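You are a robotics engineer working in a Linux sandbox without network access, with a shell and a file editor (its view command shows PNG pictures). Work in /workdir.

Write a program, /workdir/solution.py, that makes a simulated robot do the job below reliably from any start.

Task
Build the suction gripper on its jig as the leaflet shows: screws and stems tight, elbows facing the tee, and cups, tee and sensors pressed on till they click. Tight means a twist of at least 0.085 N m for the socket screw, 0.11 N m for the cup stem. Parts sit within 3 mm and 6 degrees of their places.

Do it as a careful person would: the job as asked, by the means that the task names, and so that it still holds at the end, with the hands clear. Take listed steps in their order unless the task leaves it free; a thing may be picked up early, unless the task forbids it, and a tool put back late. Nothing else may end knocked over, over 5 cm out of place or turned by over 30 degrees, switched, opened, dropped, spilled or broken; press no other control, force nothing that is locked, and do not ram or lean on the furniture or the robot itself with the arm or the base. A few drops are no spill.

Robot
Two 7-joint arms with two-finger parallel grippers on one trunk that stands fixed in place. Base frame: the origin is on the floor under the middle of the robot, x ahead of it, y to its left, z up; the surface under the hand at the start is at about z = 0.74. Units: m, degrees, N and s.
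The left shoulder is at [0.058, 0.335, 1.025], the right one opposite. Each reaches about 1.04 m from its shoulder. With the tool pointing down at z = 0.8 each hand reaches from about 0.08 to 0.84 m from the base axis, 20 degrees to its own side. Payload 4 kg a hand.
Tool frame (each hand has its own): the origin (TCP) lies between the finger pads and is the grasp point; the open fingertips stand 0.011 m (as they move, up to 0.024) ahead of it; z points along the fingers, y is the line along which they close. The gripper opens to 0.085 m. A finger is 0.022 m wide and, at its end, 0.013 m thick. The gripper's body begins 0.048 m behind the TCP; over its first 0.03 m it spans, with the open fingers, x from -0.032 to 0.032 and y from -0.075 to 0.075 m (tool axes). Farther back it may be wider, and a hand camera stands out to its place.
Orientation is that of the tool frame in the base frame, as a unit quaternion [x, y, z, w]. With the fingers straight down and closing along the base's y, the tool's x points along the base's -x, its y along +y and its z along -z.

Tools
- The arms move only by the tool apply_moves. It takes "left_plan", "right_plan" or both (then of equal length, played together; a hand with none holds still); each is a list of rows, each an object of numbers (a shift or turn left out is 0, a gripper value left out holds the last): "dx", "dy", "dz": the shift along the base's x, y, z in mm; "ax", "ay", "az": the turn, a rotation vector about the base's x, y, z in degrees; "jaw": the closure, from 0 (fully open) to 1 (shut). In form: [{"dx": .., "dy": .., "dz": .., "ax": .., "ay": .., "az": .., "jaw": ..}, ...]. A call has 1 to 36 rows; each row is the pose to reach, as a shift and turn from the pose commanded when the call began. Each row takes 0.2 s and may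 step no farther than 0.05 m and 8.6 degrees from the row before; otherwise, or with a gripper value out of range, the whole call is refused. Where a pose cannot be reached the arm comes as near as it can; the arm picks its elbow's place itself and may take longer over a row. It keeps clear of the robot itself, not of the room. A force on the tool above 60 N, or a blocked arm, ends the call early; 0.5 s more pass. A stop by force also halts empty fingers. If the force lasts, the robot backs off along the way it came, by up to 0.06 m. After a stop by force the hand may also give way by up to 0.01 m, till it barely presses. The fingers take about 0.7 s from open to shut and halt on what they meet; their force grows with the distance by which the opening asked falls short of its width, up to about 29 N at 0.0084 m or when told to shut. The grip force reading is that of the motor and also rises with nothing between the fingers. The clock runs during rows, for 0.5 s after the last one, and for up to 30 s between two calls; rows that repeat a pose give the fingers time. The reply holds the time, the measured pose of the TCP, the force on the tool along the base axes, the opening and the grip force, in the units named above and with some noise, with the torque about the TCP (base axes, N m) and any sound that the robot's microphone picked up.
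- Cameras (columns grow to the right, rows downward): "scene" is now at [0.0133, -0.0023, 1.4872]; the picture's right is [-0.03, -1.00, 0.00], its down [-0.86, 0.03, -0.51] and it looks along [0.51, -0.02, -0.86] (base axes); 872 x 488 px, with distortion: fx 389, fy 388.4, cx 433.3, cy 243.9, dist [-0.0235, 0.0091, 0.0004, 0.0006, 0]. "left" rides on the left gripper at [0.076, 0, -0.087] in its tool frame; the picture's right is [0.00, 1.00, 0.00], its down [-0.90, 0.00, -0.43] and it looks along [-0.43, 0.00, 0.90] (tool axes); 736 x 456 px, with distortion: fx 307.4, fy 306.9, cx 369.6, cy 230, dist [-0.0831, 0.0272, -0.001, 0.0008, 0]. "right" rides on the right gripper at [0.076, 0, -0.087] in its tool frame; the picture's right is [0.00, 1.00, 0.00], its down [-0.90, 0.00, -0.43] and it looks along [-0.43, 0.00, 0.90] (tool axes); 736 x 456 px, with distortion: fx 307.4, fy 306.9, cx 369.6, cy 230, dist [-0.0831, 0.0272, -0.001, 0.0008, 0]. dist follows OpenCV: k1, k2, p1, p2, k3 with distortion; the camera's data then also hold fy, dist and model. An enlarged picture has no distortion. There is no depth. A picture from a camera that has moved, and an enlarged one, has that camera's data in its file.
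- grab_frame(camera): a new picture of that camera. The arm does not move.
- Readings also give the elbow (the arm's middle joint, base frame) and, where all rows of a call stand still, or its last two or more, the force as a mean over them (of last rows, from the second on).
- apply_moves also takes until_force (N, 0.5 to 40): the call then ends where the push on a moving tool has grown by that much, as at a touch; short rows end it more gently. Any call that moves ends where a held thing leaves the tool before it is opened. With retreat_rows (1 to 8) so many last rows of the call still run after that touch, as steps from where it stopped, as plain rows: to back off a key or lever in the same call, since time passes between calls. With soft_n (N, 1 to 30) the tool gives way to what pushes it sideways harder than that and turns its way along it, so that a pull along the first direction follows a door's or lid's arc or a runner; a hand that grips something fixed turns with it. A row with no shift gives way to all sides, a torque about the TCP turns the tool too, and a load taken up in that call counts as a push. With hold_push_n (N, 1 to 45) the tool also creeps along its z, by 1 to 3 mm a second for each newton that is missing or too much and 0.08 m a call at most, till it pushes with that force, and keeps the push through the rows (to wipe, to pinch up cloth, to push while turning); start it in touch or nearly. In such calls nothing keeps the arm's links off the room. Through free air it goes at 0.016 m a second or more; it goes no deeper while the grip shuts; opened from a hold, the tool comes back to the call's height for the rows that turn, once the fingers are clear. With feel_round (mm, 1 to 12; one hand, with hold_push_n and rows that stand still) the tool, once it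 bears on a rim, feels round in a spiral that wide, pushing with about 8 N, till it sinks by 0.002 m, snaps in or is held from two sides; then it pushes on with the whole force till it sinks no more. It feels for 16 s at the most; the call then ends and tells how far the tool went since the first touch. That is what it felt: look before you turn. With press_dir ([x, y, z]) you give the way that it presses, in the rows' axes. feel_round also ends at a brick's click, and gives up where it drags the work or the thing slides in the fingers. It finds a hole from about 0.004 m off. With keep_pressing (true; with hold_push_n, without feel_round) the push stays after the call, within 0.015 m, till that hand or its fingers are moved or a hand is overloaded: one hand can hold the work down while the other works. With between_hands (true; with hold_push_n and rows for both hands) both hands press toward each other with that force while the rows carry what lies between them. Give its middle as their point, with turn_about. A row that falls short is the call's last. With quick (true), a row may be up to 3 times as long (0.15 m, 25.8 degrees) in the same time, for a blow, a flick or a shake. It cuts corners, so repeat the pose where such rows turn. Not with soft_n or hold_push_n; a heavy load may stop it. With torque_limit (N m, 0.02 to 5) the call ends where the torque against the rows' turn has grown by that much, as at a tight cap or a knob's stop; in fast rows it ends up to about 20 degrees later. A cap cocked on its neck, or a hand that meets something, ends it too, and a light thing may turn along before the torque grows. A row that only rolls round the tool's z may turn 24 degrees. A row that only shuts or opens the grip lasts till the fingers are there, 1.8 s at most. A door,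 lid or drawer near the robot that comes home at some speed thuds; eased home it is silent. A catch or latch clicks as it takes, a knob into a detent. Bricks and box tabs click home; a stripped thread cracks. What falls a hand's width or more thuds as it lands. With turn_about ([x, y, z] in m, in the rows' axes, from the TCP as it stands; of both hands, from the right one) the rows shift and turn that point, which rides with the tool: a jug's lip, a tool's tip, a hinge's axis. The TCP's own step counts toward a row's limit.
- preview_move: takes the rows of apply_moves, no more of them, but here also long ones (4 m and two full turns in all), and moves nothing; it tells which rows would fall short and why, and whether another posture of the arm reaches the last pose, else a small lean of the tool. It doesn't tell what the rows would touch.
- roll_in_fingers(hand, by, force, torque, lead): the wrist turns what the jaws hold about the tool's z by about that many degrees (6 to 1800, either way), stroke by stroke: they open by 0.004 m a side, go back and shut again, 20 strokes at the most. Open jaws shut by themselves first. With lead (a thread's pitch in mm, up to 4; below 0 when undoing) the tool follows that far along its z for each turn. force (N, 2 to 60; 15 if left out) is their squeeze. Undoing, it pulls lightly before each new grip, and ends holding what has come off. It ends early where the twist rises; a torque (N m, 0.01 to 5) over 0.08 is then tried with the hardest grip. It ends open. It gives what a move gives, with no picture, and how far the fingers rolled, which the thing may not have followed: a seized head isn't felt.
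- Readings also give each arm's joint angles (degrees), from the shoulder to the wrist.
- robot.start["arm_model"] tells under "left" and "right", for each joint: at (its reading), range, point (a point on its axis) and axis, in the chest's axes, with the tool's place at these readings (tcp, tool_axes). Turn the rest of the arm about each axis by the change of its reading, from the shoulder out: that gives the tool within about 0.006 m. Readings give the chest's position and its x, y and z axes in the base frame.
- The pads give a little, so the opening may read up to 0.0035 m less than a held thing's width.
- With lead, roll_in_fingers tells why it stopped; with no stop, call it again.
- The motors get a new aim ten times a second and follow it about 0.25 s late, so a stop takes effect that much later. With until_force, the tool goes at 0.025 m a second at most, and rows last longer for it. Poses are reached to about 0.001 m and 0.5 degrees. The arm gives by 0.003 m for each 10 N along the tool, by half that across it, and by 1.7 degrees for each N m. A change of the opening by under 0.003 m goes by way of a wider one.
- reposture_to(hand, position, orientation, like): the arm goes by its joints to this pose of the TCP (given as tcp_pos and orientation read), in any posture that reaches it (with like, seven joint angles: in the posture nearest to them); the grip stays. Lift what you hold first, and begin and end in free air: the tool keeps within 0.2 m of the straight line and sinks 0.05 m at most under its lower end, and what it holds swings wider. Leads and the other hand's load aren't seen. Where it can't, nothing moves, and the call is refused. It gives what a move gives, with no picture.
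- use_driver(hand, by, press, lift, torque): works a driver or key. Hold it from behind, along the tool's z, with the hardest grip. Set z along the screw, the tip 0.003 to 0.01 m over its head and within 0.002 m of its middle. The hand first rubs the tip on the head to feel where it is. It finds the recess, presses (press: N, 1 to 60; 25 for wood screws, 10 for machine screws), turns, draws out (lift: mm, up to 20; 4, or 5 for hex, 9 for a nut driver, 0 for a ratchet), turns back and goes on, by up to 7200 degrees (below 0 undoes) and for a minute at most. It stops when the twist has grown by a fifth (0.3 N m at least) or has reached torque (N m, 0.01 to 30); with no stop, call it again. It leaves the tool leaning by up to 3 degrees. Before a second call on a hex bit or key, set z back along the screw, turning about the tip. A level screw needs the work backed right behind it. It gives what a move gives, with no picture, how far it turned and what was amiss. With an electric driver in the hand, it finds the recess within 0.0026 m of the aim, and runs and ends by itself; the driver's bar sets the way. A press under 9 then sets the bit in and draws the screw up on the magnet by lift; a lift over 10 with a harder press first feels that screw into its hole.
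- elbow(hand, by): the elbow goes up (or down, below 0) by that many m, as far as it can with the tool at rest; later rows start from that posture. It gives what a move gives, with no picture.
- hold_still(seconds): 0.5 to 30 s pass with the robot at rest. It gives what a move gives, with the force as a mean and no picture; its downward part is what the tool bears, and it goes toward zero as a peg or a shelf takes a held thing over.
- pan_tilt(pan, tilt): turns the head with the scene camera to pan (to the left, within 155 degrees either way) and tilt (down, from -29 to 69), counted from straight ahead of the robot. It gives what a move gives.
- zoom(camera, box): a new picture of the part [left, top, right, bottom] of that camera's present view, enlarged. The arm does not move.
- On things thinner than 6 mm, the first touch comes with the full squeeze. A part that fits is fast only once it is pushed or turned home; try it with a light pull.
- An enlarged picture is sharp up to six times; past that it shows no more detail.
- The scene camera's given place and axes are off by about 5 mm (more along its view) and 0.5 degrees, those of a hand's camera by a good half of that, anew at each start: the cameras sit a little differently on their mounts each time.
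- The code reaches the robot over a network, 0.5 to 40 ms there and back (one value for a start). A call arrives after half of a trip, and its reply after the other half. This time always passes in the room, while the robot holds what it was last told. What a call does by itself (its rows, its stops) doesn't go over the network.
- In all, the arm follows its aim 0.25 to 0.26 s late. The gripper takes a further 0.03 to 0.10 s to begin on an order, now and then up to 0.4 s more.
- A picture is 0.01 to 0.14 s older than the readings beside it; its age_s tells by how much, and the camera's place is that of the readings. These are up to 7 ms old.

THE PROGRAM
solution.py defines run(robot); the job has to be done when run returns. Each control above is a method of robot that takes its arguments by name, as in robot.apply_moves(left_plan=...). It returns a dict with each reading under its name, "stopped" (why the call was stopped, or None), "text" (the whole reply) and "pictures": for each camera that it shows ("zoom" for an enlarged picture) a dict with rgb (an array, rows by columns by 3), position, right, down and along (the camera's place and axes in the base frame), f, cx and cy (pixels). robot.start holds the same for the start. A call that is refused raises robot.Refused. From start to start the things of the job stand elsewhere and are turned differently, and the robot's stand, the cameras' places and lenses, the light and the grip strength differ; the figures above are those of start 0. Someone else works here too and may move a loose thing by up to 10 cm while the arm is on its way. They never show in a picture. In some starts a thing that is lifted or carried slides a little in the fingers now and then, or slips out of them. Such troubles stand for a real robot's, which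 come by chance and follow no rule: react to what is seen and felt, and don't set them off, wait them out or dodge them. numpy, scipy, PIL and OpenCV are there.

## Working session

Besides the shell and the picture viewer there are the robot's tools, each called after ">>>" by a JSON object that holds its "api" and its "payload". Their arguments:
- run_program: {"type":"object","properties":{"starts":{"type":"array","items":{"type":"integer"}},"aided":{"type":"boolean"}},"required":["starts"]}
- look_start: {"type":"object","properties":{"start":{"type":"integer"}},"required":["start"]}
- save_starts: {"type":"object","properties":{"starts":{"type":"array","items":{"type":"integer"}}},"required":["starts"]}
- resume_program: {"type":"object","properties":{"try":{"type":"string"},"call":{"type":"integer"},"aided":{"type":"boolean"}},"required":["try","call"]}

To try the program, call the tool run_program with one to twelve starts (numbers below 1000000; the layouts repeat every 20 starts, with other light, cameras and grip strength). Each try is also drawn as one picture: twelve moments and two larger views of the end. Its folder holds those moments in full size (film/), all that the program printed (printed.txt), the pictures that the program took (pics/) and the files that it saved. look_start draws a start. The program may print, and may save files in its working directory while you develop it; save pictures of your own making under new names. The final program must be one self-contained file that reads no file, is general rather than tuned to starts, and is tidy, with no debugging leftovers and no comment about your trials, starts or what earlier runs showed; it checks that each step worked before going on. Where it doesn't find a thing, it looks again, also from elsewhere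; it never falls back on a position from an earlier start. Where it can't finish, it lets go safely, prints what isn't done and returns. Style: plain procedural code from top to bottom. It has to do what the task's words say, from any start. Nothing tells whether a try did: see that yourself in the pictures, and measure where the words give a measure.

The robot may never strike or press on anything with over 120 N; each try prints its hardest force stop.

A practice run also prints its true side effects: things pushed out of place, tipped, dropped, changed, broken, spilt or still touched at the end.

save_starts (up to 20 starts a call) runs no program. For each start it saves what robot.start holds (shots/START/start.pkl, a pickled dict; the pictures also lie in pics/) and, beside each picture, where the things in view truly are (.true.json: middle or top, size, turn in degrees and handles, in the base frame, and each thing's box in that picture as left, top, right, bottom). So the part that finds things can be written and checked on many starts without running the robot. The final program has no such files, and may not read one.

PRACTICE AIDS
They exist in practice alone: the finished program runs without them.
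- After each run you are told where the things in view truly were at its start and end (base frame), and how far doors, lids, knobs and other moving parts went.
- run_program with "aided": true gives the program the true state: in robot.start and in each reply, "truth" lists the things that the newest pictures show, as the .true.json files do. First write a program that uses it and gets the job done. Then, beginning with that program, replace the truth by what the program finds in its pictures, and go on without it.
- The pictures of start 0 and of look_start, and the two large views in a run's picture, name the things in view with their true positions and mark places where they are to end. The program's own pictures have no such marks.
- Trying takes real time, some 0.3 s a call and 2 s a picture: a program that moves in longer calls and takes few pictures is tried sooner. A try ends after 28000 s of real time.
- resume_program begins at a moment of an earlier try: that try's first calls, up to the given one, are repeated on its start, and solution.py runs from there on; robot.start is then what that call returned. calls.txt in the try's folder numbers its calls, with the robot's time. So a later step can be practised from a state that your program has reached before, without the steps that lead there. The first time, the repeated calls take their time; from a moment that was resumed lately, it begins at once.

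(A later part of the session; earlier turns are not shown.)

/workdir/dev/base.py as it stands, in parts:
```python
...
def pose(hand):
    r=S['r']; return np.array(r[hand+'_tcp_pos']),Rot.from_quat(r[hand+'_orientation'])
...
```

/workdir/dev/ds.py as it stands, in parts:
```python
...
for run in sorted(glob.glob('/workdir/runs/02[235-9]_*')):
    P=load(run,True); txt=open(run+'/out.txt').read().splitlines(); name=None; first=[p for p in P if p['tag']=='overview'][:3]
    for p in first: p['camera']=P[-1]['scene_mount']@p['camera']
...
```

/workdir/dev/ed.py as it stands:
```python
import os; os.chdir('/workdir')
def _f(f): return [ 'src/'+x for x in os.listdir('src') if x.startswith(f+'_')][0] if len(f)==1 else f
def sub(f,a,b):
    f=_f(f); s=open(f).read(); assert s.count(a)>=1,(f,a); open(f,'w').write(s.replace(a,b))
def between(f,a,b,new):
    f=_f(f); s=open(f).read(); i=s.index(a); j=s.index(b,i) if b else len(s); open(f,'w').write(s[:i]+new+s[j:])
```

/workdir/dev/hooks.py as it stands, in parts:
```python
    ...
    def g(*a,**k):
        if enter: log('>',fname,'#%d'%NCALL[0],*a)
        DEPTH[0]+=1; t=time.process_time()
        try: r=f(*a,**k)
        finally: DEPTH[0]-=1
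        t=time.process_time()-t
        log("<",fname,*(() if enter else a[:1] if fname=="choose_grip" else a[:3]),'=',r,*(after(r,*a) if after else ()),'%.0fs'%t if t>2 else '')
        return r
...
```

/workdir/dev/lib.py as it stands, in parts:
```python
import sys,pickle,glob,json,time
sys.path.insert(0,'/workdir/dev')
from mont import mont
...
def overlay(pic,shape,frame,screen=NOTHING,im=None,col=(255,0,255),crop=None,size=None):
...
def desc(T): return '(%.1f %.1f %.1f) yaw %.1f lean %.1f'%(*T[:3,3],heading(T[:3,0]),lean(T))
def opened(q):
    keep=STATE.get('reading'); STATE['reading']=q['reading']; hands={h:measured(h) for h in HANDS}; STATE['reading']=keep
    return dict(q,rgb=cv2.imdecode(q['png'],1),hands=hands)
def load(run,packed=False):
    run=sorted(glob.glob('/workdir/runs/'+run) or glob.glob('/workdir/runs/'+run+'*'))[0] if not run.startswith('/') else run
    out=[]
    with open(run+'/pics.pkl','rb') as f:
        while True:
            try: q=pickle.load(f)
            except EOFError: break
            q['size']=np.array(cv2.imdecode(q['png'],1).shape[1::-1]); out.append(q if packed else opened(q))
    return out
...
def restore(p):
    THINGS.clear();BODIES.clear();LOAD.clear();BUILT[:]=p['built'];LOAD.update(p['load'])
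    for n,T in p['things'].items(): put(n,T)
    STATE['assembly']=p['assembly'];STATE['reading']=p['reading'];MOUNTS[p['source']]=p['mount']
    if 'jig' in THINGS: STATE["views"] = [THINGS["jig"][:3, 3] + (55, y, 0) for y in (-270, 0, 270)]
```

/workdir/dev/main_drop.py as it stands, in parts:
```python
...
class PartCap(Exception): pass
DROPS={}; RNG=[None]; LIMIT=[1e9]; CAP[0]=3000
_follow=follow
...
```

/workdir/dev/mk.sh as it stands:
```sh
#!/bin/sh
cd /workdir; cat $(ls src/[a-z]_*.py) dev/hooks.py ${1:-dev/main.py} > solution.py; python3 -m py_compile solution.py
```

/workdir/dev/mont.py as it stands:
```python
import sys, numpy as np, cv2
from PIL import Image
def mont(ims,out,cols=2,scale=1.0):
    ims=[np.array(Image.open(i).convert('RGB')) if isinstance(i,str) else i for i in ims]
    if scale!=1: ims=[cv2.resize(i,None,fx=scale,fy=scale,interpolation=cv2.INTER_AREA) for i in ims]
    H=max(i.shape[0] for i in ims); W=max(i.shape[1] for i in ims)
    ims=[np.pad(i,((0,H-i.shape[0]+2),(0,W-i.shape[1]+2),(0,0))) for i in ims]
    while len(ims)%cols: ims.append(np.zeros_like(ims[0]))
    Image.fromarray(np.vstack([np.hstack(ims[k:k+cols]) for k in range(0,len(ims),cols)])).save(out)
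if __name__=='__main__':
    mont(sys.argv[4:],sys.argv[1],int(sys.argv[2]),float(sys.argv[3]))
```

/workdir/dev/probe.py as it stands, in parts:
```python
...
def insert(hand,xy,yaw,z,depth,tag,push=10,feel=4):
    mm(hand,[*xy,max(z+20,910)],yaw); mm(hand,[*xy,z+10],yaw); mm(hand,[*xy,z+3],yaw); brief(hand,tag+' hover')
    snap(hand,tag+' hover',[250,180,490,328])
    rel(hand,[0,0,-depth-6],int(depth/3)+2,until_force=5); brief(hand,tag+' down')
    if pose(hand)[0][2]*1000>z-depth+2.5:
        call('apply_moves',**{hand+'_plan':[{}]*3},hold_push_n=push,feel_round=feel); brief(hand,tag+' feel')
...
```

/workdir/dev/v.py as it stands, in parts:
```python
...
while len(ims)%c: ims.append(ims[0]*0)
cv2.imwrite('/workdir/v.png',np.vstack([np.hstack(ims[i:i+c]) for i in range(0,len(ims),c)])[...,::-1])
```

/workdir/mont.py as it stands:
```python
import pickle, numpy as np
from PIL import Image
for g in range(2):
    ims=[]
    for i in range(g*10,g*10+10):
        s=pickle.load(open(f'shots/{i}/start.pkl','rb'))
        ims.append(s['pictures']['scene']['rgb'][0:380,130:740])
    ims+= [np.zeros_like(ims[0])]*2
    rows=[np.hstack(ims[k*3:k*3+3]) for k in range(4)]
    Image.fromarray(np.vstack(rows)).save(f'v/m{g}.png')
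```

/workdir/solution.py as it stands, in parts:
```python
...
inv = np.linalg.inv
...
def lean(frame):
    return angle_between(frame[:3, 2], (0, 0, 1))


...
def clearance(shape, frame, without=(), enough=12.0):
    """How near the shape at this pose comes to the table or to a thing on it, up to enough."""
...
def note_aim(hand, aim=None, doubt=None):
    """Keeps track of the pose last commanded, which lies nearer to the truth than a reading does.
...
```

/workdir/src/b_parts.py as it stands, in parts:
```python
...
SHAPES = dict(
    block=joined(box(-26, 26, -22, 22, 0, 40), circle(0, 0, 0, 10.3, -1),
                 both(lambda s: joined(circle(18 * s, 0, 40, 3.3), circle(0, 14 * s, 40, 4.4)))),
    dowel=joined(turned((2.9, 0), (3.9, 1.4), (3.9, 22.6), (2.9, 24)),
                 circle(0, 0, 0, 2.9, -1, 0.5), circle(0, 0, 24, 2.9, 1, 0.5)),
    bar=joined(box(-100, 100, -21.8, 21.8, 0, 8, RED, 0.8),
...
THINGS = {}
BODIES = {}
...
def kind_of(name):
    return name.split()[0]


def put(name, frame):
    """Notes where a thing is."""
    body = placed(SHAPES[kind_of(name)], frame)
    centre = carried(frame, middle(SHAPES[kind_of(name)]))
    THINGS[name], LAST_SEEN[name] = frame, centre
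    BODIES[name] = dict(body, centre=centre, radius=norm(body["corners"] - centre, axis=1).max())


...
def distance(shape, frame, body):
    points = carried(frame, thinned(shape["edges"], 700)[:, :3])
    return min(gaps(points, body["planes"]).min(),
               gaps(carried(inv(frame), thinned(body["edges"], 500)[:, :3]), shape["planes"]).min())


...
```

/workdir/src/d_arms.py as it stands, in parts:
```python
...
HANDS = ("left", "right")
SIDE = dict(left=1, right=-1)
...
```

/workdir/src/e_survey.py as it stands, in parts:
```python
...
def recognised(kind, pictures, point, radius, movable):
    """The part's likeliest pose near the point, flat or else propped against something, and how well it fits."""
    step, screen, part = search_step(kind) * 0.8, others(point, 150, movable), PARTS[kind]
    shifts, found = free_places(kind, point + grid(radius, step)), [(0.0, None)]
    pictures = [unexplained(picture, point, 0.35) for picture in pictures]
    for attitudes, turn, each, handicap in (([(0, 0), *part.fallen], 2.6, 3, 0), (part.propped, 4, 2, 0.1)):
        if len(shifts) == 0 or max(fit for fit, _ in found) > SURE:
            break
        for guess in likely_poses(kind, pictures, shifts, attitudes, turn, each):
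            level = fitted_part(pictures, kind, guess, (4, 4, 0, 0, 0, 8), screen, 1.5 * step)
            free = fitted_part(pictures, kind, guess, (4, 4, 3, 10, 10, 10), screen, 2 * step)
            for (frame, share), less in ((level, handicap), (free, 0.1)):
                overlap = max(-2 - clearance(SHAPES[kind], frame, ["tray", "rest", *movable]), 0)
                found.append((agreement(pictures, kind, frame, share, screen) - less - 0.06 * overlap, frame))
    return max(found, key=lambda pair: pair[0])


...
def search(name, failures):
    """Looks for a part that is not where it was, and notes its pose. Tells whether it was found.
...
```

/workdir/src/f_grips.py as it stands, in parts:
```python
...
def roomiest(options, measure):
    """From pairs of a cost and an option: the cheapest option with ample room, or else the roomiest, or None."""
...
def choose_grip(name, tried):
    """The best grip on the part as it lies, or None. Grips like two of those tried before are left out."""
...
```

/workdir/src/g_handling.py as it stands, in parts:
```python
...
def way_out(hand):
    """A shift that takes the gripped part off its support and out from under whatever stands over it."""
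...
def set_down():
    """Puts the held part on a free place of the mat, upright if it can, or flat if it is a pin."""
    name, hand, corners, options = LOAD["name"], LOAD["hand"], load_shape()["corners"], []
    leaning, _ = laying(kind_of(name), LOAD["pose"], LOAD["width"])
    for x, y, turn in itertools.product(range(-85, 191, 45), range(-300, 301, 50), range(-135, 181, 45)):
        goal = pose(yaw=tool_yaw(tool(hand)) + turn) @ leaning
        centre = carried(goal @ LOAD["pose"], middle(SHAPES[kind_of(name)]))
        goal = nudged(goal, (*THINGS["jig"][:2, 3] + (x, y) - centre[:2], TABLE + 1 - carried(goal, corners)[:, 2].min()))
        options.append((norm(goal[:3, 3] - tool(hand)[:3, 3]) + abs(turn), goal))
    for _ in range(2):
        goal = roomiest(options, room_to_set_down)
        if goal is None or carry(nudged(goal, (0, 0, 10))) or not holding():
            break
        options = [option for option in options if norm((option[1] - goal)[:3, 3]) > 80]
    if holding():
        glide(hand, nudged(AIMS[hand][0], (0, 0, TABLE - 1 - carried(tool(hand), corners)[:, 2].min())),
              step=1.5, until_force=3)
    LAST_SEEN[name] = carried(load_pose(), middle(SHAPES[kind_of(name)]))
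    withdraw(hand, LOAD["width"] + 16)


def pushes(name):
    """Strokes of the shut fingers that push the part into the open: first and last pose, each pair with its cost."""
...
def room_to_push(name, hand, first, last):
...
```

```bash
cd /workdir; grep "nogrip" runs/023*/out.txt | grep -v dowel | cut -c1-120; cat > dev/t25.py <<'EOF'
# replay no-grip moments: t25.py run:time:name
import sys; sys.path.insert(0,'/workdir/dev')
from lib import *
import re
ims=[]
for a in sys.argv[1:]:
    run,t,name=a.split(':'); name=name.replace('_',' '); P=load(run,True); p=[p for p in P if p['reading']['clock']<=float(t)+.1][-1]; restore(p)
    l=[l for l in open('/workdir/runs/'+run+'/out.txt') if 'nogrip' in l and abs(float(l[:6])-float(t))<.2][0]
    x,y,z,yaw,ln=map(float,re.search(r'\((\S+) (\S+) (\S+) y(\S+) l(\S+)\)',l).groups())
    put(name,THINGS['jig']@pose(x,y,z,yaw,ln)); t0=time.time(); g=choose_grip(name,[])
    print(a,g and (g.use,g.hand,desc(g.pose),g.width,g.spare),'%.0fs'%(time.time()-t0),[(o,round(float(distance(SHAPES[kind_of(name)],THINGS[name],BODIES[o])),1)) for o in BODIES if o!=name and distance(SHAPES[kind_of(name)],THINGS[name],BODIES[o])<25])
    if not g:
        t0=time.time(); options = [(cost - 0.1 * SIDE[hand] * stroke[0][1, 3], (hand, *stroke)) for cost, stroke in pushes(name) for hand in HANDS]
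        b=roomiest(options, lambda option: room_to_push(name, *option)); print('  push',b and (b[0],desc(b[1]),desc(b[2])),'%.0fs'%(time.time()-t0))
    ims.append(overlay(opened(p),SHAPES[kind_of(name)],THINGS[name],crop=1.5 if name=='bar' else 2.5,size=500))
cv2.imwrite('/workdir/v.png',np.hstack(ims)[...,::-1])
EOF
```

```text
runs/023_start20/out.txt:1541.5  nogrip bar (-3.1 -45.7 16.0 y-1.9 l0.0)
runs/023_start26/out.txt:2306.7  nogrip sensor 1 (156.7 -23.9 4.9 y-33.9 l88.0)
runs/023_start27/out.txt:1227.4  nogrip bar (12.1 -100.9 0.0 y6.2 l0.0)
```

```bash
cd /workdir; python3 dev/t25.py 023_start20:1541.5:bar 023_start26:2306.7:sensor_1 023_start27:1227.4:bar
```

```text
023_start20:1541.5:bar ('set down', 'left', '(457.8 132.7 778.6) yaw -91.6 lean 180.0', np.float64(43.60000000000008), 14) 0s [('jig', 0.4), ('block', 18.0)]
023_start26:2306.7:sensor_1 None 24s [('tray', -6.5)]
  push ('left', '(458.9 174.9 766.8) yaw -90.0 lean 165.0', '(496.9 174.9 766.8) yaw -90.0 lean 165.0') 3s
023_start27:1227.4:bar ('set down', 'left', '(566.5 -32.1 766.6) yaw -83.5 lean 180.0', np.float64(43.600000000000136), 14) 1s [('jig', 9.2), ('rest', 2.4), ('cup 2', 22.6)]
```

View /workdir/v.png

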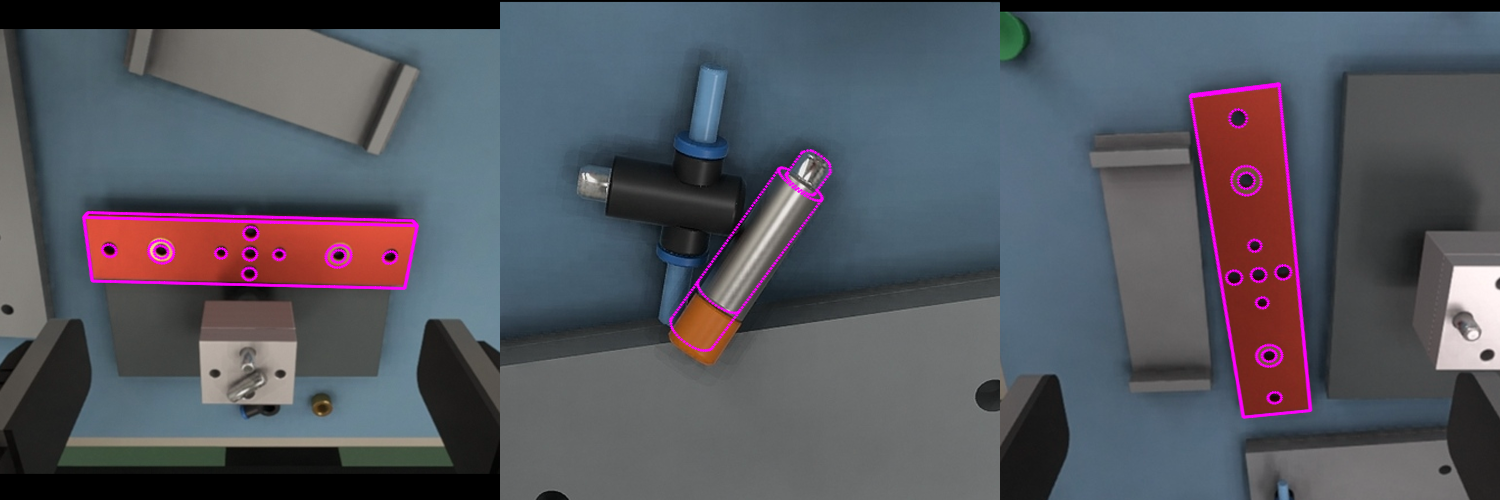

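```bash
cd /workdir; cat > /tmp/e10.py <<'EOF'
exec(open('/workdir/dev/ed.py').read())
sub('e','''                overlap = max(-2 - clearance(SHAPES[kind], frame, ["tray", "rest", *movable]), 0)
''','''                without = ["rest", *movable] + ["tray"] * int(lean(frame) < 20)
                overlap = max(-2 - clearance(SHAPES[kind], frame, without), 0)
''')
sub('dev/main_drop.py','CAP[0]=3000','CAP[0]=2700')
EOF
python3 /tmp/e10.py; dev/mk.sh dev/main_drop.py; python3 -m pyflakes solution.py 2>&1 | head; cat > dev/t26.py <<'EOF'
# dry run of set_down / way_out on recorded states
import sys; sys.path.insert(0,'/workdir/dev')
from lib import *
import lib
lib.carry=lambda g:(print('   carry',desc(g),'part',desc(inv(THINGS['jig'])@g@LOAD['pose'])),True)[1]
lib.holding=lambda:False; lib.withdraw=lambda *a:0
for run in ('023_start17','023_start27','023_start19'):
    P=load(run,True); seen=set()
    for p in P:
        if p['tag']=='view_of' and p['load'] and p['load']['name'] not in seen and p['load']['name'] not in p['things']:
            seen.add(p['load']['name']); restore(p)
            for h in HANDS: note_aim(h)
            t=time.time(); print(run,LOAD['name'],way_out(LOAD['hand']),'%.1fs'%(time.time()-t)); t=time.time(); set_down(); print('   %.1fs'%(time.time()-t))
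EOF
python3 dev/t26.py 2>&1 | paste - - - | cut -c1-230 | head -30; cp -r src /tmp/src_025
```

```text
python3.13: No module named pyflakes
023_start17 block (array([0, 0, 4]), array([ 0,  0, 14])) 0.2s	   carry (544.2 -149.4 794.4) yaw 89.8 lean 180.0 part (-149.2 -185.6 11.0) yaw 0.1 lean 0.0	   1.3s
023_start17 dowel 1 (array([0, 0, 4]), array([ 0,  0, 14])) 0.1s	   carry (524.0 -199.9 778.2) yaw 179.8 lean 130.0 part (-200.0 -194.2 13.2) yaw -0.2 lean 50.0	   2.3s
023_start17 dowel 2 (array([0, 0, 4]), array([ 0,  0, 14])) 0.0s	   carry (524.6 -199.3 777.8) yaw 179.6 lean 130.0 part (-200.0 -194.2 13.2) yaw 179.6 lean 50.0	   1.6s
023_start27 block (array([0, 0, 4]), array([ 0,  0, 14])) 0.0s	   carry (419.7 -249.9 794.8) yaw 135.2 lean 180.0 part (-250.1 39.6 11.0) yaw 45.3 lean 0.0	   1.5s
023_start27 dowel 1 (array([0, 0, 4]), array([ 0,  0, 14])) 0.0s	   carry (580.2 -200.1 777.9) yaw 179.7 lean 130.0 part (-200.2 -149.0 13.2) yaw 179.6 lean 50.0	   1.7s
023_start27 dowel 2 (array([0, 0, 4]), array([ 0,  0, 14])) 0.0s	   carry (392.9 -290.0 778.2) yaw 29.8 lean 130.0 part (-304.5 93.3 13.2) yaw -150.3 lean 50.0	   1.5s
023_start27 bar (array([0, 0, 4]), array([ 0,  0, 14])) 0.0s	   carry (375.3 -299.6 774.3) yaw -136.5 lean 180.0 part (-299.9 85.3 11.0) yaw -46.5 lean 0.0	   1.7s
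023_start19 block (array([0, 0, 4]), array([ 0,  0, 14])) 0.0s	   carry (321.1 -201.1 795.2) yaw 90.6 lean 180.0 part (-199.5 42.5 11.0) yaw -0.1 lean 0.0	   0.9s
023_start19 dowel 1 (array([0, 0, 4]), array([ 0,  0, 14])) 0.1s	   carry (350.4 -186.1 778.0) yaw 135.5 lean 130.0 part (-206.5 -11.1 13.1) yaw 145.1 lean 50.0	   2.6s
023_start19 dowel 2 (array([0, 0, 4]), array([ 0,  0, 14])) 0.1s	   carry (310.1 -182.3 778.0) yaw 120.6 lean 130.0 part (-207.8 35.8 13.2) yaw 120.5 lean 50.0	   1.4s
023_start19 bar (array([0, 0, 4]), array([ 0,  0, 14])) 0.0s	   carry (320.9 -250.5 774.7) yaw -89.5 lean 180.0 part (-249.9 40.5 11.0) yaw 0.4 lean 0.0	   1.1s
023_start19 screw 1 (array([0, 0, 4]), array([ 0,  0, 14])) 0.2s	   carry (426.5 -234.7 778.0) yaw 45.3 lean 130.0 part (-255.5 -44.2 12.8) yaw -86.7 lean 50.0	   1.5s
023_start19 screw 2 (array([0, 0, 4]), array([ 0,  0, 14])) 0.1s	   carry (425.5 -234.8 777.6) yaw 45.6 lean 130.0 part (-255.5 -44.3 12.8) yaw -86.4 lean 50.0	   1.9s
023_start19 stem 1 (array([0, 0, 4]), array([ 0,  0, 14])) 0.2s	   carry (340.9 -206.8 784.3) yaw -167.4 lean 125.6 part (-193.4 59.5 13.8) yaw 15.5 lean 54.4	   0.7s
023_start19 stem 2 (array([0, 0, 4]), array([ 0,  0, 14])) 0.1s	   carry (265.4 -230.0 784.4) yaw -31.8 lean 125.6 part (-268.0 76.2 13.8) yaw 151.1 lean 54.4	   2.5s
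023_start19 elbow 1 (array([0, 0, 4]), array([ 0,  0, 14])) 0.2s	   carry (319.3 -207.1 776.7) yaw 87.9 lean 180.0 part (-206.8 40.6 11.0) yaw -2.2 lean 0.0	   0.8s
023_start19 elbow 2 (array([0, 0, 4]), array([ 0,  0, 14])) 0.1s	   carry (366.1 -192.7 777.0) yaw 88.1 lean 180.0 part (-193.2 -4.9 11.0) yaw 178.0 lean 0.0	   2.2s
023_start19 spacer 1 (array([0, 0, 4]), array([ 0,  0, 14])) 0.1s	   carry (276.1 -149.7 776.9) yaw 80.2 lean 180.0 part (-149.9 85.2 11.0) yaw -9.9 lean 0.0	   0.5s
023_start19 spacer 2 (array([0, 0, 4]), array([ 0,  0, 14])) 0.0s	   carry (275.5 -144.6 776.9) yaw 88.1 lean 180.0 part (-149.9 85.2 11.0) yaw -2.0 lean 0.0	   1.5s
023_start19 cup 1 (array([0, 0, 4]), array([ 0,  0, 14])) 0.1s	   carry (365.3 -250.5 778.4) yaw 88.1 lean 180.0 part (-250.0 -4.6 11.0) yaw -32.0 lean 0.0	   1.6s
023_start19 cup 2 (array([0, 0, 4]), array([ 0,  0, 14])) 0.2s	   carry (365.6 -250.9 778.1) yaw 88.1 lean 180.0 part (-250.0 -4.6 11.0) yaw -77.0 lean 0.0	   3.5s
023_start19 sensor 1 (array([0, 0, 4]), array([ 0,  0, 14])) 0.2s	   carry (383.9 -232.7 787.2) yaw 13.4 lean 125.6 part (-265.1 10.7 13.3) yaw 60.1 lean 54.4	   1.6s
023_start19 sensor 2 (array([0, 0, 4]), array([ 0,  0, 14])) 0.1s	   carry (343.4 -237.1 787.4) yaw -1.8 lean 125.6 part (-260.5 59.1 13.3) yaw -91.9 lean 54.4	   4.0s
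```

```bash
cd /workdir; sed -i 's/itertools.product(range(-85, 191, 45), range(-300, 301, 50)/itertools.product(range(-45, 191, 39), range(-300, 301, 50)/' src/g_handling.py; dev/mk.sh dev/main_drop.py; rm -rf /tmp/src_025; cp -r src /tmp/src_025
```

```text
(no output)
```

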